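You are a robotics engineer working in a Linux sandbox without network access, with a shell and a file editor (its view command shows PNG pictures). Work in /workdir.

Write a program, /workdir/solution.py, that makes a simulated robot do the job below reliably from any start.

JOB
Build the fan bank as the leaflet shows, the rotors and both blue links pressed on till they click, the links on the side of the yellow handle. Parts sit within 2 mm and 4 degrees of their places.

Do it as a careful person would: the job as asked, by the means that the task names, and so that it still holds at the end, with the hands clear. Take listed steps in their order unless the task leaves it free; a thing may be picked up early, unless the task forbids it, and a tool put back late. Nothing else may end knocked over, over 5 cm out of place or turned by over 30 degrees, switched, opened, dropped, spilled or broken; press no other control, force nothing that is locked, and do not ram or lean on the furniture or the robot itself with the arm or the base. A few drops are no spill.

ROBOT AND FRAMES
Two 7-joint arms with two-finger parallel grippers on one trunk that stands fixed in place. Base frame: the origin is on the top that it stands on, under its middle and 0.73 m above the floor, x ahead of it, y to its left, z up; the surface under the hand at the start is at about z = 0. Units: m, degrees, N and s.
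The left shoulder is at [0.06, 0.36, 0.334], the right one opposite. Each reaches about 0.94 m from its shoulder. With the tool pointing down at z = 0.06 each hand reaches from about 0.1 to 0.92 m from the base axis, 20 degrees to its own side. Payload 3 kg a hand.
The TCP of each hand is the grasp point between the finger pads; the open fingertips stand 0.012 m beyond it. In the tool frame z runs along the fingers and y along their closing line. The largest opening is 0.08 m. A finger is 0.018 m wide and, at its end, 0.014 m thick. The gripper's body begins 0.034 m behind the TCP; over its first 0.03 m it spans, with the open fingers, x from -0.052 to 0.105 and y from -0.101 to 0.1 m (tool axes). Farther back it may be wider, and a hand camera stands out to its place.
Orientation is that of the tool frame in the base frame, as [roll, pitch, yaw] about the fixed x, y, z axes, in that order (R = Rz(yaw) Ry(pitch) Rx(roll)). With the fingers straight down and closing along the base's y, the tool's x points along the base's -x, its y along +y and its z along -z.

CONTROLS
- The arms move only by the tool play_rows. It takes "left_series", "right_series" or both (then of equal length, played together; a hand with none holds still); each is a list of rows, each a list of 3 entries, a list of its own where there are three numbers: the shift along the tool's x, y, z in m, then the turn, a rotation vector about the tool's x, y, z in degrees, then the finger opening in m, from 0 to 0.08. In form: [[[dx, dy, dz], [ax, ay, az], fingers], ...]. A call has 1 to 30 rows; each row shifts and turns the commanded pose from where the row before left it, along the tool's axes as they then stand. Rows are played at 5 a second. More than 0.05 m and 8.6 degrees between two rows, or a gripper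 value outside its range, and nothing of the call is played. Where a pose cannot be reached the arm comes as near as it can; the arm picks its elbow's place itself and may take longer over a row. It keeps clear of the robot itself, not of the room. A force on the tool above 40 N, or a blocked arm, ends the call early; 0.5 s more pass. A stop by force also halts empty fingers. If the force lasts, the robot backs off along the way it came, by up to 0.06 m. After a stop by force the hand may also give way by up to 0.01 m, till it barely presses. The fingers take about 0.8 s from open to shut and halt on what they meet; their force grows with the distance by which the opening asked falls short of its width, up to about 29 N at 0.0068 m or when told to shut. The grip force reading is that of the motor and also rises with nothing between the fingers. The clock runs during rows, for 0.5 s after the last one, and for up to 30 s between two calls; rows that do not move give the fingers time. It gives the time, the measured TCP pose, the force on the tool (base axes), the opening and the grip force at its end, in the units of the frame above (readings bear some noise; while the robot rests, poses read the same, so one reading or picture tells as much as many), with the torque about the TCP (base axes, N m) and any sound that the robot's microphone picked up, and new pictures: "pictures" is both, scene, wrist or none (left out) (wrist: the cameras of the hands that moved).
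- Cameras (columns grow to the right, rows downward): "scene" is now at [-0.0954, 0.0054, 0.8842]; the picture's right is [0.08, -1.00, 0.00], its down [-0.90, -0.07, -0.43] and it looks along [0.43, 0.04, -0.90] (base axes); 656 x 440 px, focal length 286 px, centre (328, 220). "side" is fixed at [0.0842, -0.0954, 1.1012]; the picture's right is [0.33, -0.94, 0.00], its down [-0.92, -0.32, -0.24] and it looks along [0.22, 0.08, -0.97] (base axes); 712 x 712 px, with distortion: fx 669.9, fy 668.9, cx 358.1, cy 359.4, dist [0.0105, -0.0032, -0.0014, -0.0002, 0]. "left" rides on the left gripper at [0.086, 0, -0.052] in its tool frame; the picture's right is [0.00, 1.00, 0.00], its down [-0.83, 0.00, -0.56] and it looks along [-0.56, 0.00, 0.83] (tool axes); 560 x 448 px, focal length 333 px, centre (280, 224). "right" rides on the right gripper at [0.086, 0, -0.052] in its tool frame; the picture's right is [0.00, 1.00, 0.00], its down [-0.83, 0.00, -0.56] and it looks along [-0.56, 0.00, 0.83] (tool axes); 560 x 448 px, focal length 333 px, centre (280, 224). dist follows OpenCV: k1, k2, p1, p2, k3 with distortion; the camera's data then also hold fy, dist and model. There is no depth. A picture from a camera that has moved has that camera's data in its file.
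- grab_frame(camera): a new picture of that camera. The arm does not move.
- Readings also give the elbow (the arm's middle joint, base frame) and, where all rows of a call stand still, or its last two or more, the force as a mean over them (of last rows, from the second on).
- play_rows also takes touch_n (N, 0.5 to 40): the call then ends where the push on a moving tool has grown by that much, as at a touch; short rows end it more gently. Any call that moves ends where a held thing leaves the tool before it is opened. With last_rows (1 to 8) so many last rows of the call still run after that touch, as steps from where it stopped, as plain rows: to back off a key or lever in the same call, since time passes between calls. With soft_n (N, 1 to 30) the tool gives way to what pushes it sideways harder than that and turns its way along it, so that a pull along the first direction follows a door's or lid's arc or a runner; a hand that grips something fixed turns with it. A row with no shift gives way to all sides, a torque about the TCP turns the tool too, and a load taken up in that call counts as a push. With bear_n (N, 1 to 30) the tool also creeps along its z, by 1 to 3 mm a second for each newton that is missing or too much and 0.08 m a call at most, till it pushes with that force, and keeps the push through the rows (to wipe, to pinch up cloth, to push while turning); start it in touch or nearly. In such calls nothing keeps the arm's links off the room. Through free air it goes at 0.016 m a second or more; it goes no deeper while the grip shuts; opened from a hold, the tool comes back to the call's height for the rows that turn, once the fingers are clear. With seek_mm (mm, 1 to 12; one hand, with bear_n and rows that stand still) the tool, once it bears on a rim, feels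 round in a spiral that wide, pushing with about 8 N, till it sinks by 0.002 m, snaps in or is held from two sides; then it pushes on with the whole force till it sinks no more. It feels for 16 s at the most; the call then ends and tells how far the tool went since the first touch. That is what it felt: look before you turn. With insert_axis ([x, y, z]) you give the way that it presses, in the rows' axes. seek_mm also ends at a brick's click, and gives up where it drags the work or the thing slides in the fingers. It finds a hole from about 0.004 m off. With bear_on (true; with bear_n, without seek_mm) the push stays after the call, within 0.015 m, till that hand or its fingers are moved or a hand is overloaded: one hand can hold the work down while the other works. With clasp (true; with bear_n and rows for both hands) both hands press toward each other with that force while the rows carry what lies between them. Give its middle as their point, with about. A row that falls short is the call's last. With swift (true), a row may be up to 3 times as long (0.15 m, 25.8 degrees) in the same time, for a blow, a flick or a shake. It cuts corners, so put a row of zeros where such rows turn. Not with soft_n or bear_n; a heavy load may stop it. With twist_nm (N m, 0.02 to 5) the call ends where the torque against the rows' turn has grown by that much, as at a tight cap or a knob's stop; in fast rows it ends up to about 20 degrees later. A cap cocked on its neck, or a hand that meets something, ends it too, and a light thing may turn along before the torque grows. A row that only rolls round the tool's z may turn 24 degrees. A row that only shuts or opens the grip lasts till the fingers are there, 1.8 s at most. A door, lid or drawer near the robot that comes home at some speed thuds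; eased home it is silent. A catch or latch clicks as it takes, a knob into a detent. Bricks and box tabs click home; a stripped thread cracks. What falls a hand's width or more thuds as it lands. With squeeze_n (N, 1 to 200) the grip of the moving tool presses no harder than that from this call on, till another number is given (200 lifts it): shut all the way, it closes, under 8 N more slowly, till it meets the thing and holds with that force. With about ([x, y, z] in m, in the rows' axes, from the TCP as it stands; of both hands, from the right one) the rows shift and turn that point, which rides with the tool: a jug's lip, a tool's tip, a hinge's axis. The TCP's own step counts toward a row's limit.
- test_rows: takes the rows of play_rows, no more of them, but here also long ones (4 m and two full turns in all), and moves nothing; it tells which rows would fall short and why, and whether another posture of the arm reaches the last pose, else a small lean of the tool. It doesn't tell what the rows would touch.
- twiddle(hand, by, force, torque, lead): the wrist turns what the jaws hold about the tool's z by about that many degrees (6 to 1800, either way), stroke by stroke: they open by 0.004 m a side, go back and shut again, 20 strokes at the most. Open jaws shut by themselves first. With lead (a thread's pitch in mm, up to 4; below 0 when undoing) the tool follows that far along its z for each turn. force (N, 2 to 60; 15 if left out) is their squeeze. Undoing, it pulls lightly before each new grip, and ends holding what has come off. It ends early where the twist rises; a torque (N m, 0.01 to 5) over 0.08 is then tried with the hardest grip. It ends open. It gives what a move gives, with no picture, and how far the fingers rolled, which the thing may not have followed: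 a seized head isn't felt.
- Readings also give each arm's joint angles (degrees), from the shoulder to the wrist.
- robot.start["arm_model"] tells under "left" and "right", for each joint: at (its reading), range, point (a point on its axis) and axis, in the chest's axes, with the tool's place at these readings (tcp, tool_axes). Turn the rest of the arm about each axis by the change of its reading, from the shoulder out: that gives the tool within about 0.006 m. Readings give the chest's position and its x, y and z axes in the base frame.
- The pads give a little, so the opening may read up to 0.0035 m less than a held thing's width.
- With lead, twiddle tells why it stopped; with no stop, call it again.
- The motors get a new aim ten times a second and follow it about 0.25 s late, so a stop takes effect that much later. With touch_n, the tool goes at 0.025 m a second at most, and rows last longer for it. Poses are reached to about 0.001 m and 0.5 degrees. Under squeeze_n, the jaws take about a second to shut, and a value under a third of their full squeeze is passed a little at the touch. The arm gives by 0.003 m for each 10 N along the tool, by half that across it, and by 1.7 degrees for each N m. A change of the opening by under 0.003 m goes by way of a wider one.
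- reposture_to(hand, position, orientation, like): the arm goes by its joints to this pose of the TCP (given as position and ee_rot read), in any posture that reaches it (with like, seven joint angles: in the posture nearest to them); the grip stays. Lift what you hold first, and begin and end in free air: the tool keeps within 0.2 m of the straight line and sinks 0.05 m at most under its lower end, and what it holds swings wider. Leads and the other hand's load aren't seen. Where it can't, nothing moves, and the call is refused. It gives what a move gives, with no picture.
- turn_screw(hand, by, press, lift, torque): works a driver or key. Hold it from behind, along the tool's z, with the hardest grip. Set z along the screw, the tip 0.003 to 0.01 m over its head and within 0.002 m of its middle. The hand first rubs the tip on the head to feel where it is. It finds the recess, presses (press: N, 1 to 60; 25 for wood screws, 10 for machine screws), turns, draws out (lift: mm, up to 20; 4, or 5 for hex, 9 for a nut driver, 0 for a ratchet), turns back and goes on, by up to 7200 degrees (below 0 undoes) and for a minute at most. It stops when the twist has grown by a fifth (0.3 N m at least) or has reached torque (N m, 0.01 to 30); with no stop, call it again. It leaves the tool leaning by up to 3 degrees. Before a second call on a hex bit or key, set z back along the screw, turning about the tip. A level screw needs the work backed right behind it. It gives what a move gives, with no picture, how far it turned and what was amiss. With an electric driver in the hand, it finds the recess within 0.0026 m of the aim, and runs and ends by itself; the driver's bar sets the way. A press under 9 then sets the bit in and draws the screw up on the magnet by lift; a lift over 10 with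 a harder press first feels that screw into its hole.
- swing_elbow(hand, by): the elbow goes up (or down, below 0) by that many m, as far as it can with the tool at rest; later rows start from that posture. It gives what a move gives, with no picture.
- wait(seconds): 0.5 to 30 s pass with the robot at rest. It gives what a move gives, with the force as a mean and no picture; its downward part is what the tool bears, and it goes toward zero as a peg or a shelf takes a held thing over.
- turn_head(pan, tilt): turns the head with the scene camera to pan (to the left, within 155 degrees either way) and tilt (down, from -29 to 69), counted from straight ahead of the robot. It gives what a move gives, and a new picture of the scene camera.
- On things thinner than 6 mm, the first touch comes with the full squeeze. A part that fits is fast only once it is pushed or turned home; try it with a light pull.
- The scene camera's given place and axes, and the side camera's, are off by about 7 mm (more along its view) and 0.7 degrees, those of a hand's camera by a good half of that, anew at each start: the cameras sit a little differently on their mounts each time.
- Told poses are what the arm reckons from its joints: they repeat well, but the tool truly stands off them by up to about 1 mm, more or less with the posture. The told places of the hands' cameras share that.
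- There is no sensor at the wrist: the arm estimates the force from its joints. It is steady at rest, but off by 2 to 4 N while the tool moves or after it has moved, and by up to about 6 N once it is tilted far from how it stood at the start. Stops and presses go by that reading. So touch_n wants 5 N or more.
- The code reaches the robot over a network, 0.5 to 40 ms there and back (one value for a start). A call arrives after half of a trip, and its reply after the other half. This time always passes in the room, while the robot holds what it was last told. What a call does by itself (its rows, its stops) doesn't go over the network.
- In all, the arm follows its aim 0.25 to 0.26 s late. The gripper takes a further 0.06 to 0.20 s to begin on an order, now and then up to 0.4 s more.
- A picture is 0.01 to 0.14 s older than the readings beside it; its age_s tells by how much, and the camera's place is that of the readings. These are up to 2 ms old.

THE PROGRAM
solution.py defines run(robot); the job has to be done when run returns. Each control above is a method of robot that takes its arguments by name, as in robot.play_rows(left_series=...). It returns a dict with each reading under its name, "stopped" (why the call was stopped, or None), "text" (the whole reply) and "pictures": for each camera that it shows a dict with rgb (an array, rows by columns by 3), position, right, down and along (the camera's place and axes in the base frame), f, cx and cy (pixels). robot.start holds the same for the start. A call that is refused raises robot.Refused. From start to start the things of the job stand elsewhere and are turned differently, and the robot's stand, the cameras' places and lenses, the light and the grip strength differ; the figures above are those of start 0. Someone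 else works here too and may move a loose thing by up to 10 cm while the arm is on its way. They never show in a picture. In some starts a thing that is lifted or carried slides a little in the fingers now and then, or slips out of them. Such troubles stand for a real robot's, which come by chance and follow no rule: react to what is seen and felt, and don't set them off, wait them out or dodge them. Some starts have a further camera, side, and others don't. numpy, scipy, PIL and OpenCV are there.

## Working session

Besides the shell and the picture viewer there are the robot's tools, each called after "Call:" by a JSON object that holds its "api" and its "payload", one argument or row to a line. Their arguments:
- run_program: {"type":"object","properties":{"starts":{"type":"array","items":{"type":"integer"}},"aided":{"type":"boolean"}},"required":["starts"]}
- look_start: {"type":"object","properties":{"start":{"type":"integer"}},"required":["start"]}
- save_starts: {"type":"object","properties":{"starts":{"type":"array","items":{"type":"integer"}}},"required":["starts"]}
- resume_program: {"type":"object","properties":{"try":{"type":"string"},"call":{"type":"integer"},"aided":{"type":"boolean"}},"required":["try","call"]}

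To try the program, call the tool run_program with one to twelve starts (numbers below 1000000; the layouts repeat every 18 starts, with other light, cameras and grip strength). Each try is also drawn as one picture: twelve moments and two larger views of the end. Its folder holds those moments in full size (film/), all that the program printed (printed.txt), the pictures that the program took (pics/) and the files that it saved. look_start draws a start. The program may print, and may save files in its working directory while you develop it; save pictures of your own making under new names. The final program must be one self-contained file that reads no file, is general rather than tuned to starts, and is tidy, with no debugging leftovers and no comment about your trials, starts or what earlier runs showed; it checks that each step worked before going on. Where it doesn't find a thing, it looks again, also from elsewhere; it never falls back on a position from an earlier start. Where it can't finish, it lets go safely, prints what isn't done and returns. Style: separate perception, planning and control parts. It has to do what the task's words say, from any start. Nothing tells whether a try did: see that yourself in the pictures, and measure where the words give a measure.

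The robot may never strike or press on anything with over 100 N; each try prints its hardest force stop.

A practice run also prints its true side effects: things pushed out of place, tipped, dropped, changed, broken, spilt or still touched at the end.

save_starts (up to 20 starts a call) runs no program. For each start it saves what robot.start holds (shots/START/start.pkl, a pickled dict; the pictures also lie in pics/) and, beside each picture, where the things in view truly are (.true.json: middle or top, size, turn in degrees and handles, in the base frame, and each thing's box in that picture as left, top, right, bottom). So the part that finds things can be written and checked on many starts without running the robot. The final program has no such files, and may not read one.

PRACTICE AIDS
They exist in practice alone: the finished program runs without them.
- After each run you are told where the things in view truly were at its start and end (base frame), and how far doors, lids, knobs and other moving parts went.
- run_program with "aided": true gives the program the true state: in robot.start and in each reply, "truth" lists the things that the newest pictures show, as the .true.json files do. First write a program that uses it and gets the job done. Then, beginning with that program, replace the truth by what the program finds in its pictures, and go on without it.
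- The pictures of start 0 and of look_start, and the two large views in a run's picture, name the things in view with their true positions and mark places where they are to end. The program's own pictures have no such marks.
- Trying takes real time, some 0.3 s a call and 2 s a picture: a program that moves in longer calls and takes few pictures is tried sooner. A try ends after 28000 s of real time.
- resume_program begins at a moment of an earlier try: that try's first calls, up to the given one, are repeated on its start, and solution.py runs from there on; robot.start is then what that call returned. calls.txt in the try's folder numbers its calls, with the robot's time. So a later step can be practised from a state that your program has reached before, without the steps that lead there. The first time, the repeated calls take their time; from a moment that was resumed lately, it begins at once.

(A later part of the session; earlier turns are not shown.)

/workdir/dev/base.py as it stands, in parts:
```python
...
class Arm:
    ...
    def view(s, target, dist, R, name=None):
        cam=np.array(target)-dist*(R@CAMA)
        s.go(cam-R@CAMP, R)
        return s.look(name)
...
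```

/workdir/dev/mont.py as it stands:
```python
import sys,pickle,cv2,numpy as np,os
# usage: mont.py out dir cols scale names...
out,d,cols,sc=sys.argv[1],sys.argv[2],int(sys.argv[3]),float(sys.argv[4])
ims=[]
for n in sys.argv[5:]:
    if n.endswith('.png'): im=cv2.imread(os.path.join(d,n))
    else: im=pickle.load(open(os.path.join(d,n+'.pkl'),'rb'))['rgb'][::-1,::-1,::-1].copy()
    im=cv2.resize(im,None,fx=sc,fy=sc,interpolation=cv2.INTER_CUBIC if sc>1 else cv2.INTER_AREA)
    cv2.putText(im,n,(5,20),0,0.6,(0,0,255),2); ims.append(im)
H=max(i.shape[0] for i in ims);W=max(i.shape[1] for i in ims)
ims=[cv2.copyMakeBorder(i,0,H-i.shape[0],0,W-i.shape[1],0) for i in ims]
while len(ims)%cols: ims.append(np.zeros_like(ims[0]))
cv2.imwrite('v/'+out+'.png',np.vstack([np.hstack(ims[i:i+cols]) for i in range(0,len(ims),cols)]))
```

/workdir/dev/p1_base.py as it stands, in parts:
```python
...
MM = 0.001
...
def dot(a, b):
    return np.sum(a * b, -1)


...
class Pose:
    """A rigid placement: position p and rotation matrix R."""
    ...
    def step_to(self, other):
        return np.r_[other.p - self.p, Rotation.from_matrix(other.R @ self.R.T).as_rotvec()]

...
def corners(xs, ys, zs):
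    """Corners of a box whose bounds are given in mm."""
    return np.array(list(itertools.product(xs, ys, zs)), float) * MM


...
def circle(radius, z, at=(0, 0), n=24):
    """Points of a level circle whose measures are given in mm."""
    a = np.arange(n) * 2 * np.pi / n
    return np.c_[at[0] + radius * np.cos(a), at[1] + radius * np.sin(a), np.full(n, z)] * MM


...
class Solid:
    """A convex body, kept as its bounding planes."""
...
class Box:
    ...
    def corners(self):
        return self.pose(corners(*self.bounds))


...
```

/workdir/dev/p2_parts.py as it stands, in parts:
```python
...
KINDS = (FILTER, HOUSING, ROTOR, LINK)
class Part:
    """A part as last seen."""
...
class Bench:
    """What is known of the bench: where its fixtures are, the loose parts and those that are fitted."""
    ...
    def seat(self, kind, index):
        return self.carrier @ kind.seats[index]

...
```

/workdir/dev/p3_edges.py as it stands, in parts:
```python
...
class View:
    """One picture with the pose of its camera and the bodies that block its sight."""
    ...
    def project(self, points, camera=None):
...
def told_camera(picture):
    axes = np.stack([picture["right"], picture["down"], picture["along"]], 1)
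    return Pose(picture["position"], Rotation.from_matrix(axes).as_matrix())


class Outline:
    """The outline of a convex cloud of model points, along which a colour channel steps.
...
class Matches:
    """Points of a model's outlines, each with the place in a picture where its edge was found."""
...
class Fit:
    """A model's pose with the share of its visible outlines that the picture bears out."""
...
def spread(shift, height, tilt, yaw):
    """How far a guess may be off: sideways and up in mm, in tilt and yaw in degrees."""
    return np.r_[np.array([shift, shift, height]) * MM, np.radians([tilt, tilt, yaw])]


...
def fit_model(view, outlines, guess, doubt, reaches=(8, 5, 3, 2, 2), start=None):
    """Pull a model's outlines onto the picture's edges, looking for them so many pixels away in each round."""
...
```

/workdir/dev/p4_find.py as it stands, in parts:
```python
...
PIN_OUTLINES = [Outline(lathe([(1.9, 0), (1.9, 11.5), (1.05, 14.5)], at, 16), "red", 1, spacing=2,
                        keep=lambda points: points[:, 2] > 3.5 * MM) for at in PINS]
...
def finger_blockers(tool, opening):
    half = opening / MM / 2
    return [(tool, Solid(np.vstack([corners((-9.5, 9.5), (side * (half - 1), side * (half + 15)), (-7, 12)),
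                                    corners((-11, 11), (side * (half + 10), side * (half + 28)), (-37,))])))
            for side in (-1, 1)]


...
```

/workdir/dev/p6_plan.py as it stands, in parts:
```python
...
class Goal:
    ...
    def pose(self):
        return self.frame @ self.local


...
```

View /workdir/runs/010_start0/film.png

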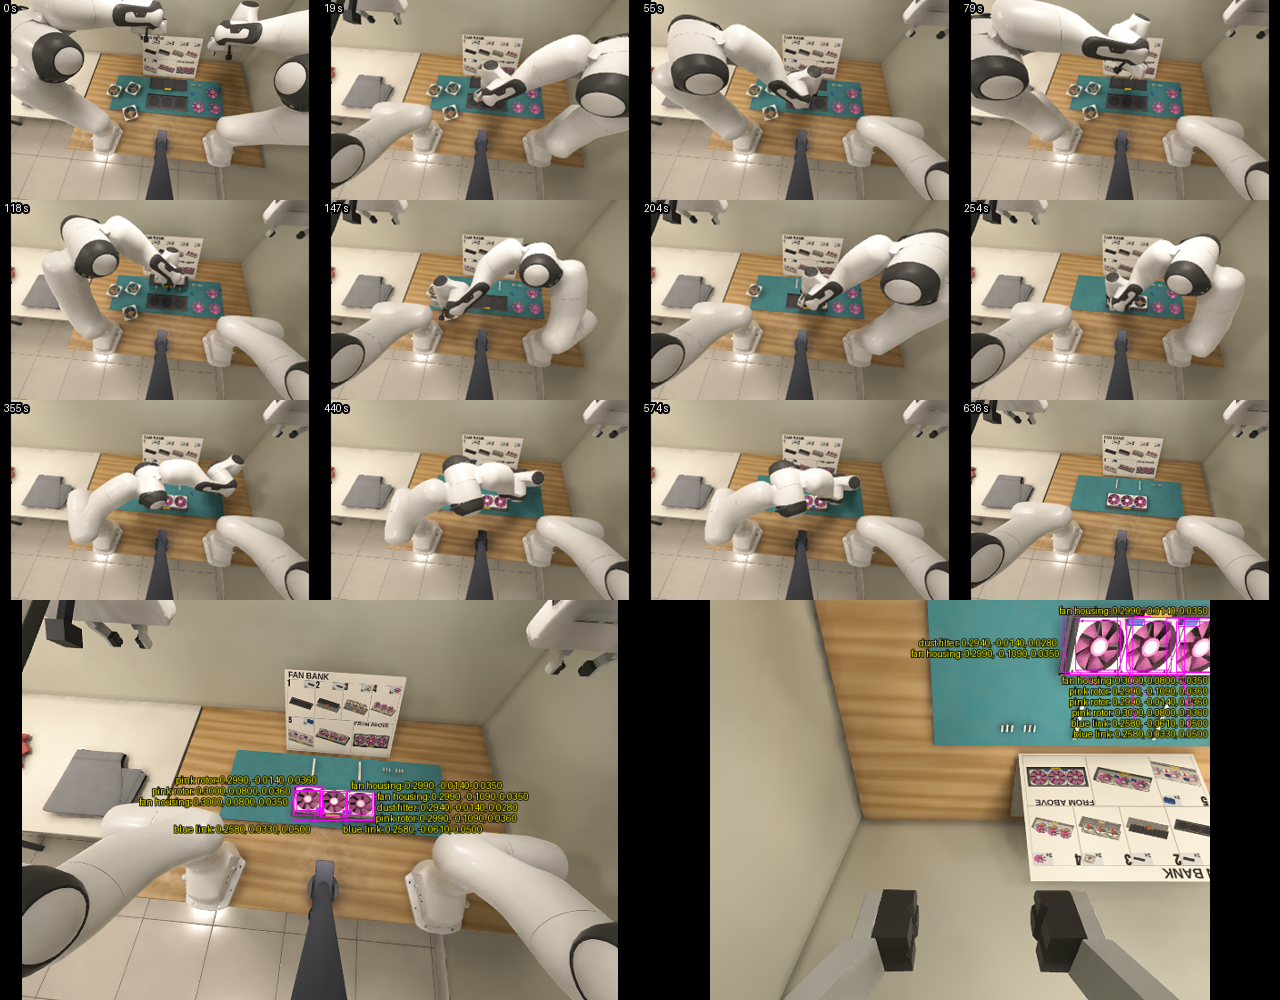

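```bash
cd /workdir && cut -c1-190 runs/010_start0/printed.txt | head -150
```

```text
[29 31s] calib 5 mount [-4.4  2.8  5.4] [-0.  -0.2 -0.3] carrier [299.9 -15.4  19. ] [-0.  -0.  -0.1]
[33 36s] v6 stock F(453,-14,22/t0) R(404,-350,33/t1) R(279,-360,33/t0) R(279,-240,33/t0) L(391,-206,18/t90) L(439,-423,18/t90)
[55 63s] calib 5 mount [ 1.7 -1.3  2.9] [-0.4 -0.2 -0.3] carrier [299.7 -15.8  19. ] [-0.  -0.  -0.1]
[59 68s] v12 stock R(404,-350,33/t1) R(279,-360,33/t0) R(279,-240,33/t0) L(391,-206,18/t90) L(439,-423,18/t90) F(451,-17,23/t0) H(350,382,38/t0) H(381,247,39/t0) H(188,233,35/t10)
[62 74s] v13 stock R(404,-350,33/t1) R(279,-360,33/t0) L(439,-423,18/t90) H(350,382,38/t0) H(188,233,35/t10) F(451,-15,25/t0) H(382,246,39/t0) R(279,-240,33/t0) L(391,-206,18/t90)
[62 74s] PLAN dust filter [451.8 -15.7  25.7] [ 0.1  0.1 -0.1] left cost 0.5 lean 10 open 64 seat [ 39  20   8 131   8  36  39]
[66 81s]   v14 measure dust filter [451.8 -15.8  25.5] [ 0.   0.3 -0.1] d[ 0.1 -0.1 -0.2] [-0.1  0.2  0. ] 0.72   TRUE [446. -15.  32.] y-90.0 t0
[71 86s]     sink to 57.7 F7 left 0.8 F [ 1.   0.6 -0.2]
[72 86s]   v15 measure dust filter [451.9 -15.8  24.8] [0.3 1.  0.1] d[ 0.1  0.  -0.7] [0.3 0.7 0.2] 0.73   TRUE [446. -15.  32.] y-90.0 t0
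[77 91s]     sink to 41.6 F7 left 0.0 F [-0.7 -1.2  1.3]
[78 93s]     grasp True 49.5 28.6
[79 95s]    ! play_rows stopped in row 6 (left hand): the held thing left the tool; the commanded pose is now the measured one
the dust filter slipped out of the fingers
[83 100s] v16 stock R(404,-350,33/t1) R(279,-360,33/t0) L(439,-423,18/t90) H(350,382,38/t0) H(188,233,35/t10) H(382,246,39/t0) R(279,-240,33/t0) F(446,-16,25/t0) L(390,-206,18/t90)
[83 100s] PLAN dust filter [446.9 -16.2  25.6] [0.  0.1 0.4] left cost 0.5 lean 10 open 64 seat [ 40  20   7 132   9  36  40]
[87 107s]   v17 measure dust filter [447.  -16.4  25.6] [0.  0.3 0.5] d[ 0.  -0.2  0.1] [0.  0.2 0. ] 0.82   TRUE [441. -15.  32.] y-89.0 t0
[88 109s]     sink to 57.9 F7 left 0.2 F [-1.2  0.3  1.1]
[89 109s]   v18 measure dust filter [447.1 -16.1  24.6] [0.  1.4 0.6] d[ 0.2  0.2 -1.1] [0.  1.2 0.1] 0.75   TRUE [441. -15.  32.] y-89.0 t0
[94 114s]     sink to 41.8 F7 left 0.3 F [-0.2  1.   2.3]
[95 116s]     grasp True 49.5 28.4
[97 118s]   v19 hold d[ 0.8 -1.  -1.6] [-0.2 -1.4 -0.6] 0.96
[100 120s]   v20 hold d[ 0.4 -0.4 -0. ] [0.  0.1 0.2] 0.87
[100 120s]   v20 carrier d[ 0.1 -0.2 -0. ] [-0.   0.  -0.1] 0.94
[105 125s]     sink to 55.4 F7 left -0.5 F [-1.1 -0.7 -0.4]
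[106 125s]   v21 hold d[0.7 0.2 0.2] [0.3 0.1 0.5] 0.79
[106 125s]   v21 carrier None 0.00
[113 132s]     sink to 32.3 F7 left 5.7 F [-0.7  1.1  0.7]
[113 132s]     pressed dust filter left 0.6 d[-0.4  0.4  0.6] [-0.1  0.2 -0. ]
[116 135s]   v22 carrier d[0.1 0.3 0.5] [ 0.1 -0.1  0.2] 0.93
[116 135s]   v22 measure dust filter [300.8 -15.3  21.8] [ 0.   0.3 -0.1] d[ 0.9  0.4 -0.6] [-0.   0.3 -0. ] 0.64   TRUE [295. -15.  28.] y-90.0 t0
[116 135s]   SEATED dust filter 0
[116 135s] PLAN housing [188.8 233.2  35.9] [ -3.9 -10.1  23.2] right cost 2.2 lean 9 open 37 seat [ 36  39  41 114 -25  37  97]
[124 148s]   v23 measure housing [189.6 233.8  35.5] [-4.3 -9.8 23.3] d[ 0.9  0.7 -0.4] [-0.5  0.1  0. ] 0.86   TRUE [192. 234.  23.] y23.0 t11
[129 152s]     sink to 64.2 F7 left 0.5 F [0.3 0.2 0. ]
[130 152s]   v24 measure housing [189.5 233.6  35.4] [-4.2 -9.8 23.3] d[-0.1 -0.2 -0.1] [0.  0.1 0.1] 0.80   TRUE [192. 234.  23.] y23.0 t11
[135 158s]     sink to 30.4 F7 left -0.4 F [-1.5  0.4  0.5]
[136 160s]     grasp True 22.9 29.2
[138 162s]   v25 hold d[-0.1 -0.8 -0. ] [ 0.   0.3 -0.1] 0.85
[143 167s]   v26 hold d[0.2 0.6 0.1] [-0.1 -0.   0.1] 0.84
[143 167s]   v26 carrier None 0.00
[145 170s]     sink to 56.6 F7 left 0.1 F [-0.4 -1.5 -0.6]
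[146 170s]   v27 hold d[ 0.  -0.4  0.3] [-0. -0.  0.] 0.87
[146 170s]   v27 carrier None 0.00
[152 176s]     sink to 36.8 F7 left 4.6 F [-0.8 -0.6  0.6]
[152 176s]     pressed housing left -0.5 d[ 0.   0.4 -0.5] [ 0.2 -0.1 -0.1]
[155 179s]   v28 carrier None 0.00
[155 179s]   v28 measure housing [ 299.8 -109.4   46.5] [-0.3  0.1 -0.1] d[ 0.2  0.4 -0.5] [-0.3  0.1  0. ] 0.85   TRUE [ 300. -109.   35.] y90.0 t0
[155 179s]   SEATED housing 0
[155 179s] PLAN housing [382.8 247.   39.8] [ -0.3  -0.  -20.6] right cost 0.5 lean 0 open 37 seat [56 42  7 93 -7 45 27]
[159 183s]   v29 measure housing [382.9 247.7  38.7] [ -0.3   0.  -20.6] d[ 0.1  0.7 -1.1] [0.1 0.  0.1] 0.87   TRUE [383. 248.  27.] y-21.0 t0
[164 188s]     sink to 54.6 F7 left -0.4 F [-0.3 -1.1  0.9]
[165 188s]   v30 measure housing [382.9 248.2  39.1] [ -0.2   0.1 -20.5] d[0.  0.5 0.4] [0.1 0.  0.1] 0.87   TRUE [383. 248.  27.] y-21.0 t0
[170 194s]     sink to 31.6 F7 left -0.7 F [-1.  -0.5  0.9]
[171 195s]     grasp True 23.1 28.8
[173 197s]   v31 hold d[-0.1 -0.1  0.3] [-0.1  0.2 -0. ] 0.63
[177 201s]   v32 hold d[0.3 0.1 0.1] [ 0.3 -0.2  2.1] 0.75
[177 201s]   v32 carrier d[-0.   0.1  0.1] [-0.1  0.3 -0.1] 0.77
[182 206s]     sink to 54.2 F7 left -0.4 F [-0.3 -0.6 -0.4]
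[183 206s]   v33 hold d[0.  0.2 0.5] [-0. -0.  0.] 0.78
[183 206s]   v33 carrier d[-0.1  0.1 -0.3] [ 0.1 -0.   0.1] 0.75
[189 212s]     sink to 34.3 F7 left 4.5 F [ 0.1 -0.9 -0.8]
[189 212s]     pressed housing left -0.6 d[ 0.4  0.2 -0.6] [0.1 0.2 0.3]
[192 215s]   v34 carrier d[ 0.  -0.3 -0. ] [-0.1  0.1 -0.1] 0.85
[192 215s]   v34 measure housing [300.1 -15.7  46.4] [-0.3  0.1 -0.3] d[ 0.3  0.1 -0.4] [-0.1 -0.2 -0.1] 0.87   TRUE [300. -15.  35.] y0.0 t0
[192 215s]   SEATED housing 1
[192 215s] PLAN housing [350.2 382.9  38.8] [ -0.1   0.1 -10.9] right cost 0.7 lean 0 open 37 seat [ 59  71  21  44 -22  68  -4]
[197 222s]   v35 measure housing [350.8 383.9  38.6] [ -0.3  -0.1 -10.9] d[ 0.6  0.9 -0.1] [-0.2 -0.1 -0. ] 0.86   TRUE [351. 384.  27.] y-101.0 t0
[202 227s]     sink to 54.6 F7 left -0.7 F [-0.8 -0.5  0.1]
[203 227s]   v36 measure housing [351.2 383.7  38.8] [ -0.2  -0.1 -10.9] d[ 0.4 -0.1  0.1] [ 0. -0. -0.] 0.81   TRUE [351. 384.  27.] y-101.0 t0
[208 233s]     sink to 31.3 F7 left 0.3 F [-0.6 -1.   0.3]
[209 234s]     grasp True 23.1 28.8
[211 236s]   v37 hold None 0.50
[215 242s]   v38 hold d[-0.3  0.1  0.1] [0.1 0.1 0.1] 0.78
[215 242s]   v38 carrier d[ 0.4  0.5 -0.1] [ 0.2 -0.1 -0.2] 0.89
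[220 247s]     sink to 55.3 F7 left -0.1 F [-0.1 -0.4 -0.6]
[221 247s]   v39 hold d[-0.1 -0.1 -0.2] [-0.  -0.1 -0. ] 0.84
[221 247s]   v39 carrier d[-0.   0.1  0.1] [ 0. -0.  0.] 0.85
[227 253s]     sink to 35.1 F7 left 4.4 F [-0.6 -0.7  0.1]
[227 253s]     pressed housing left -0.7 d[ 0.2  0.6 -0.7] [0.1 0.  0.3]
[230 255s]   v40 carrier d[-0.1 -0.5 -0.1] [-0. -0. -0.] 0.92
[230 255s]   v40 measure housing [300.4  78.7  46.7] [-0.2 -0.1  0.1] d[ 0.1  0.6 -0.6] [-0.4  0.1  0.4] 0.83   TRUE [301.  79.  35.] y-90.0 t0
[230 255s]   SEATED housing 2
[230 255s] PLAN rotor [ 279.7 -240.7   33.6] [ 0.8 -0.  -0. ] left cost 0.8 lean 0 open 45 seat [ 54  37  16 106 -16  41 -10]
[238 270s]   v41 measure rotor [ 279.8 -241.2   33.5] [-0.2 -0.1  0. ] d[ 0.1 -0.5 -0. ] [-1. -0.  0.] 0.89   TRUE [ 280. -240.   24.] y-90.0 t0
[243 274s]     sink to 49.2 F7 left -0.9 F [-0.4  0.7  1.1]
[244 274s]   v42 measure rotor [ 279.8 -241.    34.2] [-0.1 -0.   0. ] d[-0.   0.2  0.7] [ 0.1  0.  -0. ] 0.83   TRUE [ 280. -240.   24.] y-90.0 t0
[249 279s]     sink to 39.4 F7 left -0.2 F [-2.5  1.4  3.1]
[250 280s]     grasp True 30.6 29.2
[252 282s]   v43 hold d[ 0.2 -0.5 -0.1] [-0.2  0.1  0. ] 0.79
[255 285s]   v44 hold d[-0.3 -0.6  0.3] [0.5 0.3 0.1] 0.77
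[255 285s]   v44 carrier d[ 0.1 -0.4  0.6] [ 0.   0.6 -0.2] 0.82
[260 290s]     sink to 76.3 F7 left 0.2 F [-0.7  0.8  1.1]
[261 290s]   v45 hold d[-0.3  0.1  0.3] [-0.2 -0.2  0.1] 0.77
[261 290s]   v45 carrier d[-0.   0.  -0.3] [ 0.1 -0.1 -0. ] 0.79
[266 296s]    ! play_rows heard: snap
[267 297s]     sink to 46.6 F7 left 4.8 F [-0.9  0.6  1.4]
[267 297s]     pressed rotor left -0.3 d[ 0.2 -0.5 -0.3] [ 0.1 -0.3 -0.1]
[270 299s]   v46 carrier d[0.1 0.2 0. ] [ 0.1 -0.3 -0.1] 0.77
[270 299s]   v46 measure rotor [ 299.5 -110.4   45.9] [ 0.1  0.  -0.4] d[ 0.2 -0.3 -0.1] [-0.1 -0.2  0. ] 0.89   TRUE [ 300. -109.   36.] y-60.0 t0
[270 299s]   SEATED rotor 0
[270 299s] PLAN rotor [ 279.4 -360.6   33.5] [0.8 0.5 0. ] left cost 1.2 lean -19 open 45 seat [ 47  52  29  90 -31  27  -2]
[273 304s]   v47 measure rotor [ 279.9 -360.9   34.2] [-0.2 -0.1 -0. ] d[ 0.5 -0.2  0.7] [-1.  -0.6 -0. ] 0.88   TRUE [ 280. -360.   24.] y-90.0 t0
[278 308s]     sink to 52.2 F7 left -0.3 F [-1.1 -1.4  0.6]
[279 308s]   v48 measure rotor [ 279.8 -361.1   33.9] [-0.2 -0.1 -0. ] d[-0.1 -0.3 -0.2] [ 0. -0. -0.] 0.75   TRUE [ 280. -360.   24.] y-90.0 t0
[284 313s]     sink to 41.5 F7 left -0.2 F [-0.8  1.1  0.7]
[285 314s]     grasp True 30.4 29.1
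[287 316s]   v49 hold d[-0.4 -0.7 -0. ] [ 0.   0.6 -0.1] 0.70
[291 320s]   v50 hold d[ 0.1 -0.5  0.1] [ 0.2 -0.1  0. ] 0.70
[291 320s]   v50 carrier d[ 0.1 -0.3 -0.2] [ 0.1  0.3 -0.4] 0.73
[296 325s]     sink to 77.9 F7 left 0.4 F [-1.2  1.8  0.4]
[297 325s]   v51 hold d[-0.4 -0.1  0.2] [-0.1 -0.2  0.1] 0.73
[297 325s]   v51 carrier d[-0.1  0.1  0.2] [0.1 0.  0. ] 0.72
[302 331s]    ! play_rows heard: snap
[303 332s]     sink to 48.6 F7 left 5.1 F [-3.3  0.7 -0.6]
[303 332s]     pressed rotor left 0.0 d[ 0.4 -0.6  0. ] [ 0.  -0.2  0.4]
[306 334s]   v52 carrier d[-0.2  1.  -0.2] [-0.2 -0.1  0.2] 0.75
[306 334s]   v52 measure rotor [299.9 -15.7  45.8] [-0.  -0.  -0.2] d[ 0.4 -0.7 -0.1] [-0.1 -0.2 -0. ] 0.81   TRUE [300. -14.  36.] y-60.0 t0
[306 334s]   SEATED rotor 1
[306 334s] PLAN rotor [ 404.4 -350.7   33.6] [0.5 1.1 0. ] left cost 0.7 lean 0 open 45 seat [65 66 -2 49  3 66  3]
[312 342s]   v53 measure rotor [ 405.2 -351.2   33.9] [-0.1  0.  -0. ] d[ 0.8 -0.5  0.4] [-0.6 -1.   0. ] 0.91   TRUE [ 405. -350.   24.] y-90.0 t0
[317 347s]     sink to 49.6 F7 left 0.3 F [-1.7 -0.6  1.8]
[318 347s]   v54 measure rotor [ 404.9 -351.1   34.4] [-0.2 -0.1 -0. ] d[-0.2  0.1  0.4] [-0.1 -0.1  0. ] 0.82   TRUE [ 405. -350.   24.] y-90.0 t0
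[323 352s]     sink to 39.6 F7 left -0.6 F [-1.4  1.1 -0.2]
[324 354s]     grasp True 30.6 29.0
[326 356s]   v55 hold d[ 0.  -0.9  0.6] [0.1 0.2 0.2] 0.80
[331 362s]   v56 hold d[-0.6  0.1 -0.1] [-0.   0.   0.2] 0.78
[331 362s]   v56 carrier d[-0.4  0.1 -0.1] [ 0.3  0.4 -0.2] 0.79
[336 366s]     sink to 76.1 F7 left 0.4 F [-1.6 -1.5  2.9]
[337 366s]   v57 hold d[-0.  -0.1  0.4] [ 0.1 -0.1  0. ] 0.79
[337 366s]   v57 carrier d[-0.2  0.2 -0.6] [ 0.  -0.1  0. ] 0.74
[342 372s]    ! play_rows heard: snap
[343 373s]     sink to 46.4 F7 left 4.9 F [-0.7 -0.3  0.9]
[343 373s]     pressed rotor left -0.2 d[ 0.3 -0.6 -0.2] [-0.   0.2 -0.1]
[346 376s]   v58 carrier d[0.4 0.1 1.3] [-0.2 -0.3  0. ] 0.86
[346 376s]   v58 measure rotor [300.4  78.   46.5] [ 0.1 -0.2 -0.2] d[ 0.4 -0.6 -0.3] [ 0.  -0.3  0. ] 0.88   TRUE [300.  80.  36.] y-90.0 t0
[346 376s]   SEATED rotor 2
[350 381s] v59 stock L(439,-423,18/t90) L(391,-206,18/t91)
[350 381s] PLAN link [ 391.2 -206.1   18.7] [  91.3    0.3 -149.6] left cost 2.2 lean 0 open 37 spot [ 56  36   4 104  -4  39   3]
[355 390s]   v60 measure link [ 391.8 -207.    18.1] [  91.6    0.  -149.4] d[ 0.6 -0.9 -0.6] [-0.4  0.1  0.2] 0.95   TRUE [ 390. -203.   19.] y-150.0 t90
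[360 395s]     sink to 38.3 F7 left -0.1 F [-1.7  0.5  1.2]
[361 395s]   v61 measure link [ 391.9 -207.1   18. ] [  92.8    0.1 -149.6] d[ 0.1 -0.1 -0.1] [-1.  -0.7 -0.2] 0.95   TRUE [ 390. -203.   19.] y-150.0 t90
[365 399s]     sink to 25.8 F7 left 0.6 F [-1.8  0.6  0.4]
[366 400s]    ! play_rows stopped in row 1 (left hand): the force on the tool passed its limit at 40 N (the readings are from after the stop); the commanded pose is now the measured one
[366 400s]     grasp False 30.4 0.1
the fingers did not get hold of the link
[371 406s] v62 stock L(392,-206,18/t90) L(440,-423,18/t89)
[376 412s] v63 stock L(392,-206,18/t90) L(440,-423,18/t89)
[376 412s] PLAN link [ 440.9 -423.7   18.4] [ 89.5  -0.1 161.6] left cost 1.3 lean 44 open 37 stand [58 70  4 51 50 39 95]
[384 423s]   v64 measure link [ 440.6 -423.7   17.9] [ 86.9  -0.3 161.6] d[-0.3 -0.  -0.5] [ 2.5 -0.6  0. ] 0.87   TRUE [ 442. -420.   19.] y162.0 t90
[389 429s]     sink to 41.8 F7 left 0.4 F [-0.7 -1.1  0.4]
```

```bash
cd /workdir && cut -c1-190 runs/010_start0/printed.txt | sed -n 151,245p; sed -n 360,369p runs/010_start0/calls.txt | cut -c1-300
```

```text
[390 429s]   v65 measure link [ 440.6 -423.6   17.8] [ 86.9  -0.2 161.8] d[ 0.   0.1 -0. ] [ 0.  -0.1  0.2] 0.73   TRUE [ 442. -420.   19.] y162.0 t90
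[395 433s]     sink to 29.7 F7 left -0.6 F [-2.1 -2.3  0.6]
[396 434s]     grasp True 25.3 28.7
[398 436s]   v66 hold d[ 0.8 -0.1 -0.2] [-0.6 -1.   0.1] 0.76
[402 440s]   v67 hold d[-0.8 -1.  -0.6] [-0.  -0.3 -0.3] 0.95
[402 440s]   v67 stand d[ 0.6  0.2 -0.2] [0.  0.  0.2] 0.79
[407 446s]     sink to 47.6 F7 left -0.0 F [-2.2  0.5  1.7]
[408 446s]   v68 hold d[-0.5 -0.2  0.2] [-0.2  0.5 -0. ] 0.83
[408 446s]   v68 stand d[-0.3 -0.4  0.6] [0.  0.  0.1] 0.60
[414 452s]     sink to 32.5 F7 left 3.3 F [-1.1  2.1  0.9]
[422 462s] v69 stock L(392,-206,18/t89) L(463,-263,21/t1)
[422 462s] PLAN link [ 463.4 -263.5   21.1] [  1.3  -0.5 -90.7] left cost 0.6 lean -1 open 37 seat [55 51  3 77 -4 51 59]
[428 469s]   v70 measure link [ 463.4 -260.3   21.4] [ -0.8  -0.7 -91.7] d[-0.1  3.2  0.3] [-0.2  2.2 -1. ] 0.87   TRUE [ 463. -259.   25.] y89.0 t0
[433 474s]     sink to 50.6 F7 left 0.8 F [ 0.  -0.3  1.4]
[434 474s]   v71 measure link [ 463.4 -260.1   21.7] [ -2.6   0.6 -89.7] d[0.  0.2 0.2] [1.3 1.7 2.1] 0.88   TRUE [ 463. -259.   25.] y89.0 t0
[439 479s]     sink to 36.1 F7 left 0.1 F [ 0.3  2.1 -0.1]
[440 480s]     grasp True 25.3 29.0
[442 482s]   v72 hold d[ 0.2  2.2 -0.2] [-0.2 -0.1 -0.1] 0.76
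[446 486s]   v73 hold d[-0.9 -2.9  0.3] [ 0.  -2.6  0.1] 0.78
[446 486s]   v73 carrier d[-0.3  0.1  0. ] [ 0.   0.2 -0.1] 0.88
[450 491s]     sink to 72.2 F7 left 0.0 F [-1.8  0.5  2.6]
[451 491s]   v74 hold d[0.4 0.1 0.1] [0.  1.2 0.1] 0.83
[451 491s]   v74 carrier d[-0.1  0.  -0.4] [-0.  0.  0.] 0.83
[456 495s]    ! play_rows heard: snap
[457 496s]     sink to 56.3 F7 left 4.7 F [-0.9 -0.8  2.7]
[457 496s]     pressed link left -0.4 d[ 0.4  0.2 -0.4] [ 0.4 -0.2  0. ]
[460 499s]   v75 carrier d[-0.4 -0.2  0.3] [ 0.1  0.  -0.2] 0.86
[460 499s]   v75 measure link [258.6 -62.7  46.2] [ 1.4  0.  89.8] d[ 1.1  0.  -0.8] [-0.1  1.2  0.1] 0.71   TRUE [258. -62.  50.] y90.0 t0
[460 499s]   SEATED link 0
[464 503s] v76 stock L(391,-206,18/t91)
[464 503s] PLAN link [ 391.7 -206.9   18.7] [  91.1    0.1 -149.4] left cost 2.6 lean 14 open 37 spot [55 44  6 88 -4 63  3]
[468 512s]   v77 measure link [ 392.1 -207.    18.3] [  91.5   -0.3 -149.6] d[ 0.4 -0.1 -0.3] [-0.6  0.1 -0.2] 0.93   TRUE [ 390. -204.   19.] y-149.0 t90
[473 517s]     sink to 40.5 F7 left -0.0 F [-0.8  1.8  2.5]
[474 517s]   v78 measure link [ 392.2 -207.5   18.3] [  92.9    0.1 -149.4] d[ 0.1 -0.5 -0. ] [-0.9 -1.1  0.1] 0.93   TRUE [ 390. -204.   19.] y-149.0 t90
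[479 522s]     sink to 28.2 F7 left 0.0 F [0.1 0.9 1. ]
[480 523s]     grasp True 25.1 29.1
[482 524s]   v79 hold d[ 0.5 -0.3  0.1] [-0.2 -0.2 -0.2] 0.94
[486 528s]   v80 hold d[ 0.   1.1 -0.3] [-0.2  0.  -0.2] 0.95
[492 538s]     sink to 23.5 F7 left 5.2 F [-0.7  1.8  2.4]
[499 547s] v81 stock L(378,-306,18/t89)
[499 547s] PLAN link [ 378.8 -306.6   18.6] [ 89.5   0.2 135.1] left cost 0.8 lean 44 open 37 stand [37 53 25 86 37 44 70]
[503 551s]   v82 measure link [ 378.8 -306.5   18.2] [ 86.8  -0.  134.7] d[-0.1  0.1 -0.4] [ 2.1 -1.8 -0.4] 0.88   TRUE [ 381. -304.   19.] y135.0 t90
[508 557s]     sink to 41.9 F7 left 0.7 F [-1.5 -0.8 -1. ]
[509 557s]   v83 measure link [ 378.7 -306.7   18. ] [ 87.5  -0.  135.4] d[-0.  -0.2 -0.2] [-0.6  0.5  0.7] 0.71   TRUE [ 381. -304.   19.] y135.0 t90
[514 561s]     sink to 29.7 F7 left 0.1 F [-0.3 -1.3  0.9]
[515 563s]     grasp True 25.3 29.3
[517 564s]   v84 hold d[ 0.7  0.1 -0.3] [-0.2 -1.   0.6] 0.87
[522 569s]   v85 hold d[-0.3 -0.9 -0.4] [-0.5 -1.  -0.4] 0.95
[522 569s]   v85 stand d[ 0.6  0.1 -0.3] [0.1 0.  0.2] 0.79
[527 574s]     sink to 47.5 F7 left 0.5 F [-1.1  2.   0.3]
[528 574s]   v86 hold d[-0.7 -0.2  0.2] [-0.3  0.2 -0.1] 0.77
[528 574s]   v86 stand d[-0.  -0.1  0.3] [-0.  0. -0.] 0.67
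[534 580s]     sink to 32.1 F7 left 4.1 F [-2.1  1.5  0.5]
[540 587s] v87 stock L(464,-260,20/t0)
[540 587s] PLAN link [ 464.2 -260.4   20.7] [ 0.4 -0.3 89.7] left cost 0.6 lean 10 open 37 seat [53 56  3 67  6 64 51]
[543 589s]   v88 measure link [ 464.3 -260.2   20.9] [ 1.  -0.2 89.7] d[0.1 0.2 0.1] [-0.2  0.5 -0. ] 0.97   TRUE [ 464. -260.   25.] y90.0 t0
[548 594s]     sink to 51.1 F7 left -0.1 F [-1.7  2.3 -0.4]
[549 594s]   v89 measure link [ 463.8 -259.9   20.4] [ 3.  -0.2 89.7] d[-0.5  0.2 -0.5] [0.  2.  0.1] 0.86   TRUE [ 464. -260.   25.] y90.0 t0
[554 599s]     sink to 36.2 F7 left 0.1 F [ 0.1 -0.3 -0.1]
[555 600s]     grasp True 25.3 28.8
[557 602s]   v90 hold d[ 0.5  0.1 -1.9] [-0.3  0.7  0. ] 0.80
[562 608s]   v91 hold d[-0.2  1.   0.7] [ 0.4 -1.9 -0.2] 0.93
[562 608s]   v91 carrier d[-0.7  0.5 -0.1] [-0.1 -0.1 -0.4] 0.78
[567 613s]     sink to 71.8 F7 left -0.8 F [-0.4  0.1  1.1]
[568 613s]   v92 hold d[-0.4  0.1  0.4] [ 0.3 -0.5  0.4] 0.94
[568 613s]   v92 carrier d[-0.1 -0.2 -0.3] [ 0.  -0.1 -0. ] 0.77
[573 618s]    ! play_rows heard: snap
[574 619s]     sink to 56.3 F7 left 6.0 F [-0.3  0.9  1.6]
[574 619s]     pressed link left 0.9 d[ 0.8 -0.7  0.9] [ 0.2 -0.   0.3]
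[577 622s]   v93 carrier d[0.2 0.6 0.9] [-0.1  0.1  0. ] 0.78
[577 622s]   v93 measure link [258.   31.8  47. ] [-1.2  0.3 90.2] d[-0.2 -0.6 -0.3] [-0.2 -1.1  0.6] 0.90   TRUE [258.  33.  50.] y-90.0 t0
[577 622s]   SEATED link 1
[581 626s]   v94 carrier d[-0.4  1.1  0.1] [ 0.1 -0.1 -0.4] 0.87
[581 626s]   v94 measure housing [ 298.6 -109.3   47. ] [ 0.1 -0.3 -0.3] d[ 0.1 -0.6  0. ] [ 0.  -0.2  0.2] 0.88   TRUE [ 299. -109.   35.] y90.0 t0
[581 626s]   SEATED housing 0
[581 626s]   v94 carrier d[-0.4  0.9  0.7] [-0.  -0.  -0.4] 0.84
[581 626s]   v94 measure housing [299.2 -14.8  46.8] [-0.3 -0.5 -0.4] d[-0.2  0.1 -0.9] [-0.3 -0.5  0.1] 0.90   TRUE [299. -14.  35.] y0.0 t0
[581 626s]   SEATED housing 1
[581 626s]   v94 carrier d[-0.5  0.8  0.2] [-0.1 -0.  -0.3] 0.86
[581 626s]   v94 measure housing [300.2  79.4  47.1] [ 0.2  0.1 -0.3] d[ 0.3  0.4 -0. ] [0.3 0.1 0.1] 0.88   TRUE [300.  80.  35.] y-90.0 t0
[581 626s]   SEATED housing 2
[581 626s]   v94 carrier d[-0.4  0.9  0.6] [-0.  -0.1 -0.4] 0.85
[581 626s]   v94 measure rotor [ 298.6 -109.7   45.3] [ 1.5 -0.  -0.4] d[ 0.  -0.8 -1.3] [ 1.5 -0.   0. ] 0.92   TRUE [ 299. -109.   36.] y-60.0 t0
[581 626s]   SEATED rotor 0
[581 626s]   v94 carrier d[-0.4  0.9  0.6] [-0.  -0.1 -0.4] 0.85
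[581 626s]   v94 measure rotor [299.2 -14.8  44.9] [ 0.1 -0.1 -0.4] d[-0.1  0.1 -1.6] [ 0.1 -0.1 -0. ] 0.87   TRUE [299. -14.  36.] y-60.0 t0
[581 626s]   SEATED rotor 1
[581 626s]   v94 carrier d[-0.4  0.9  0.6] [-0.  -0.1 -0.4] 0.85
[581 626s]   v94 measure rotor [300.1  79.6  46.1] [-0.2  0.1 -0.4] d[ 0.1  0.5 -0.5] [-0.2  0.2 -0. ] 0.93   TRUE [300.  80.  36.] y-90.0 t0
[581 626s]   SEATED rotor 2
[581 626s]   v94 carrier d[-0.4  0.9  0.6] [-0.  -0.1 -0.4] 0.85
[581 626s]   v94 measure link [256.9 -61.8  47.3] [ 4.   0.4 88.6] d[-0.8 -0.3 -0.3] [-0.3  4.1 -0.9] 0.68   TRUE [258. -61.  50.] y90.0 t0
[581 626s]   NOT SEATED link 0
[581 626s]   v94 carrier d[-0.4  0.9  0.6] [-0.  -0.1 -0.4] 0.85
[581 626s]   v94 measure link [257.4  31.9  47.3] [ 3.9 -0.  90.4] d[-1.  -0.6 -0.2] [0.  4.  0.9] 0.71   TRUE [258.  33.  50.] y-90.0 t0
360 395.4 s play_rows
361 395.4 s grab_frame
362 396.2 s play_rows
363 396.9 s play_rows
364 398.7 s play_rows
365 399.4 s play_rows
366 400.2 s play_rows
367 401.1 s play_rows
368 403.1 s play_rows
369 405.1 s reposture_to
```

```bash
cd /workdir && python dev/mont.py a runs/010_start0 3 0.9 v021 v026 v027 v028 v037 v061
```

```text
(no output)
```

View /workdir/v/a.png

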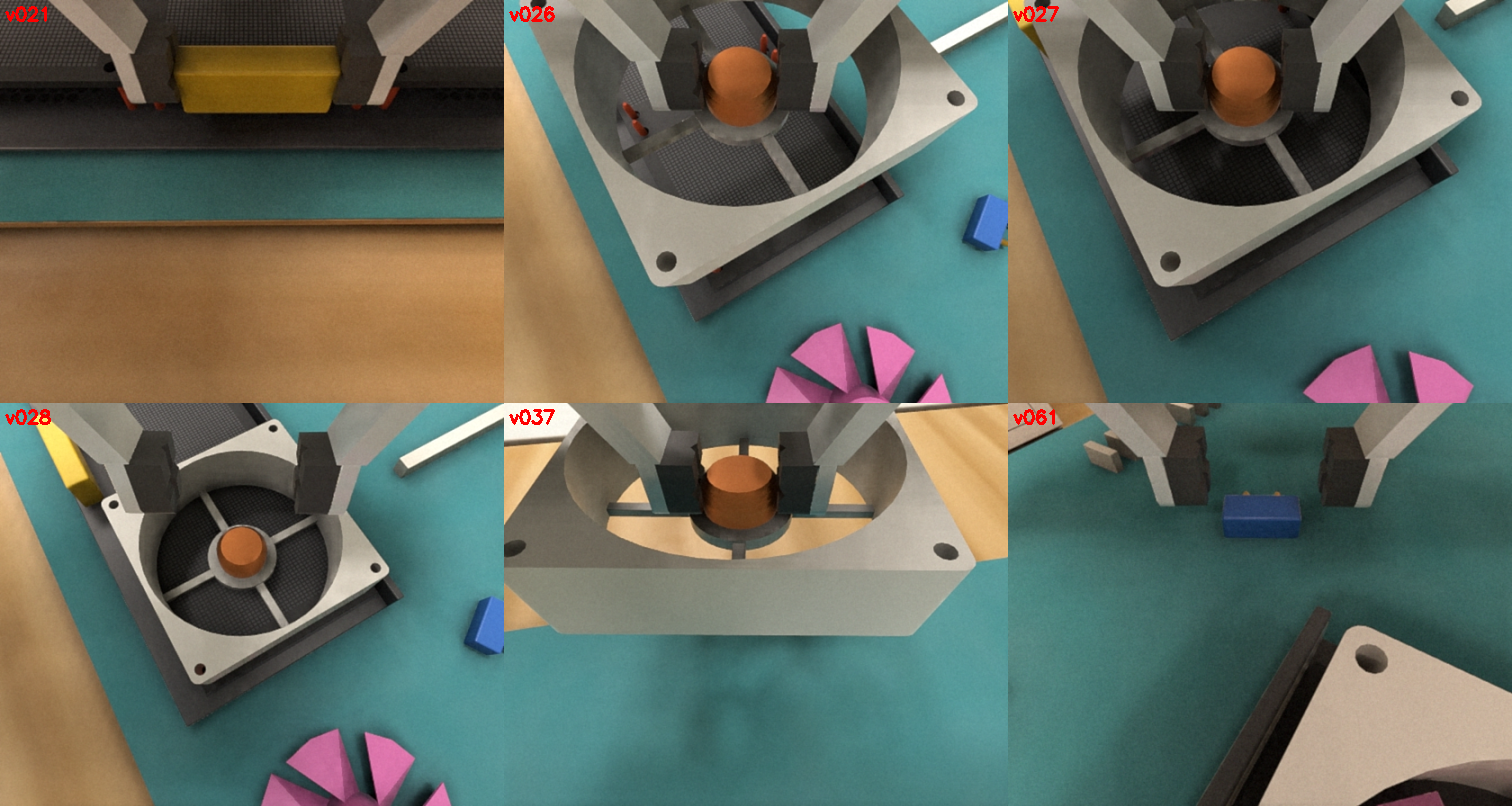

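```bash
cd /workdir && cat > dev/tools.py <<'E'
import pickle,glob,os,json,time,sys
np.set_printoptions(precision=2,suppress=True,linewidth=170)
def draw(view,outlines,pose,sc=2,box=None,im=None):
    im=cv2.resize(view.rgb[...,::-1],None,fx=sc,fy=sc,interpolation=cv2.INTER_CUBIC) if im is None else im[::-1,::-1].copy()
    m=Matches(view,outlines,pose,2); px=view.project(pose(m.points)); h=Fit(view,outlines,pose).support>0.4
    for p,ok in zip(px,h):
        q=(p+0.5)*sc-0.5
        cv2.circle(im,(int(q[0]*16),int(q[1]*16)),14,(0,255,0) if ok else (0,0,255),-1,cv2.LINE_AA,4)
    if box is not None and len(px):
        c=(px.min(0)+px.max(0))/2*sc; w,h=box
        im=cv2.getRectSubPix(im,(w,h),(float(c[0]),float(c[1])))
    return im[::-1,::-1].copy()
def grid(ims,cols,name='a'):
    H=max(i.shape[0] for i in ims);W=max(i.shape[1] for i in ims)
    ims=[cv2.copyMakeBorder(i,0,H-i.shape[0],0,W-i.shape[1],0) for i in ims]
    while len(ims)%cols: ims.append(np.zeros_like(ims[0]))
    cv2.imwrite('/workdir/v/'+name+'.png',np.vstack([np.hstack(ims[i:i+cols]) for i in range(0,len(ims),cols)]))
def load(f): return pickle.load(open(f,'rb'))
def ps(p): return 'None' if p is None else '%s %s'%((p.p*1000).round(1),Rotation.from_matrix(p.R).as_euler('xyz',degrees=True).round(1))
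def dp(a,b): return 'None' if b is None else 'd%s %s'%((a.step_to(b)[:3]*1000).round(1),np.degrees(a.step_to(b)[3:]).round(1))
def truth(s):
    th={}
    for f in glob.glob(f'/workdir/shots/{s%18}/pics/*.true.json'):
        for t in json.load(open(f))['things']: th[(t['name'],tuple(t['centre']))]=t
    return list(th.values())
class Shot:
    def __init__(s,run,n,mount=None):
        d=s.d=load('/workdir/runs/%s/v%03d.pkl'%(run,n)); s.tool=Pose(*d['tool']); s.w=d['w']; s.mount=mount or Pose(*d['mount'])
        s.view=View(d,told_camera(d)@s.mount,finger_blockers(s.tool,s.w))
        s.bench=b=Bench(Pose(*d['board']),Pose(*d['leaf'])); b.loose=[Part(KINDS[k],Pose(*p)) for k,p in d['loose']]
        if 'carrier' in d: b.carrier=Pose(*d['carrier'])
        b.fitted={(KINDS[k],i):Part(KINDS[k],b.seat(KINDS[k],i)) for k,i in d['fitted']}
        s.load=d['load'] and Part(KINDS[d['load'][0]],Pose(*d['load'][1]))
E
cat > dev/env.py <<'E'
for f in ('p1_base','p2_parts','p3_edges','p4_find','p5_arm','p6_plan','tools'): exec(open(f'/workdir/dev/{f}.py').read())
E
python dev/mont.py a runs/010_start0 2 1.4 v001 v002 v003 v004
```

```text
(no output)
```

View /workdir/v/a.png

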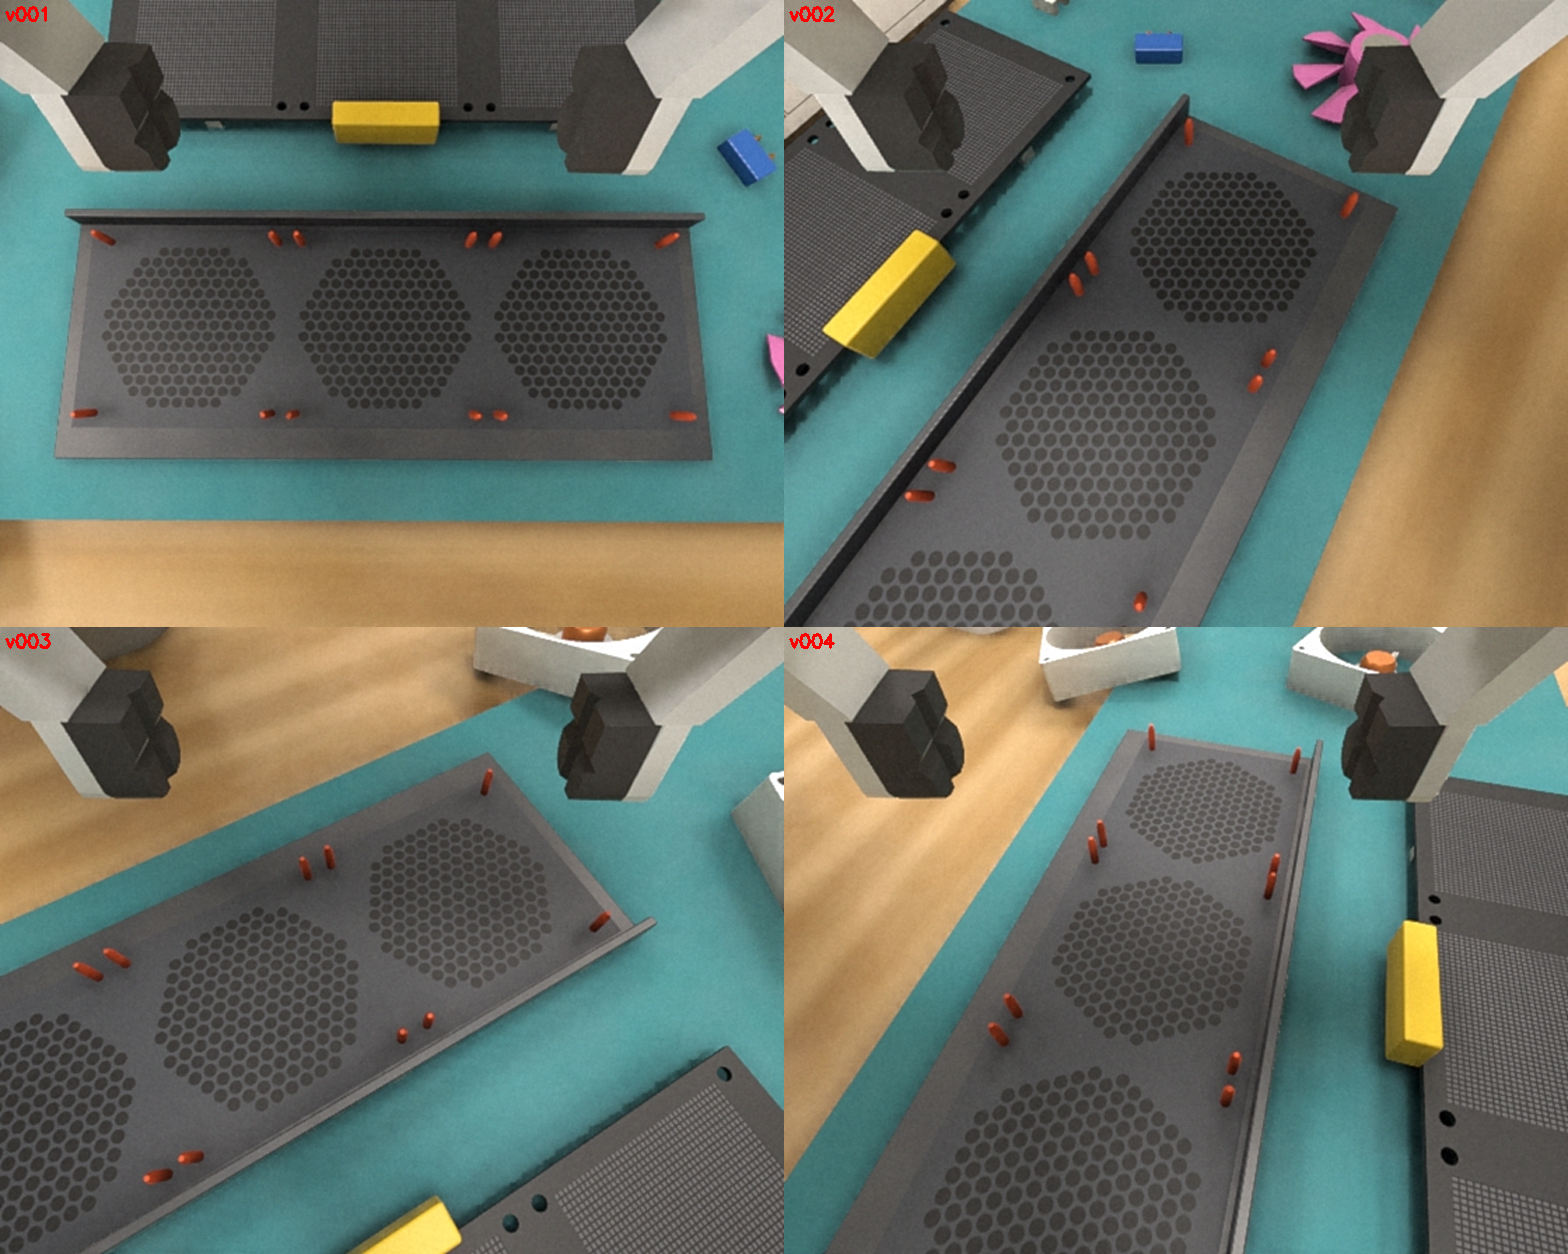

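```bash
cd /workdir && cat > dev/t_car.py <<'E'
exec(open('/workdir/dev/env.py').read())
from scipy.optimize import least_squares
R='010_start0'
mr,ml=Shot(R,6).mount,Shot(R,12).mount
shots=[Shot(R,n,mr) for n in range(1,6)]+[Shot(R,n,ml) for n in range(7,12)]
poses=[fit_model(s.view,PIN_OUTLINES,Shot(R,13).bench.carrier,spread(2,1,.3,.5)).pose for s in shots]
def outl(x):
    a,b,c,d,h,t=x
    plate,lip=Solid(corners((a,b),(-c,c),(-t,0))),Solid(corners((d,b),(-c,c),(-t,h)))
    return [Outline(plate.vertices,'teal',-1,spacing=6,keep=lambda p:p[:,0]<40*MM),Outline(lip.vertices,'teal',-1,spacing=6,keep=lambda p:p[:,0]>b*MM-1e-4)]
x=np.array([-62,54,152,49,15,5.]); x0=x.copy()
for it in range(5):
    M=[Matches(s.view,outl(x),P,5 if it<2 else 2) for s,P in zip(shots,poses)]
    def res(y):
        out=[]
        for m,P in zip(M,poses):
            p=m.points/MM; q=p.copy()
            q[:,0]+=np.where(abs(p[:,0]-x[0])<1e-3,y[0]-x[0],0)+np.where(abs(p[:,0]-x[1])<1e-3,y[1]-x[1],0)
            q[:,1]+=np.where(abs(abs(p[:,1])-x[2])<1e-3,np.sign(p[:,1])*(y[2]-x[2]),0)
            q[:,2]+=np.where(abs(p[:,2]-x[4])<1e-3,y[4]-x[4],0)-np.where(abs(p[:,2]+x[5])<1e-3,y[5]-x[5],0)
            out.append(dot(m.view.project(P(q*MM))-m.found,m.normals)*np.sqrt(m.weights))
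        return np.r_[np.concatenate(out),0.1*(y-x0)]
    r=least_squares(res,x,loss='cauchy',f_scale=0.5,diff_step=1e-4); x=r.x; print(x,np.median(abs(r.fun)))
grid([draw(s.view,outl(x),P,1) for s,P in zip(shots,poses)][:9],3)
E
python dev/t_car.py
```

```text
[-61.72  53.22 151.2   49.    12.43   2.36] 0.2592939688800494
[-61.72  53.93 151.2   49.    10.83   2.41] 0.2398332691325724
[-61.72  53.93 151.2   49.    10.82   2.41] 0.25682531886415655
[-61.72  53.93 151.2   49.    10.82   2.41] 0.25679562029056757
[-61.72  53.93 151.2   49.    10.82   2.41] 0.25678423614283574
```

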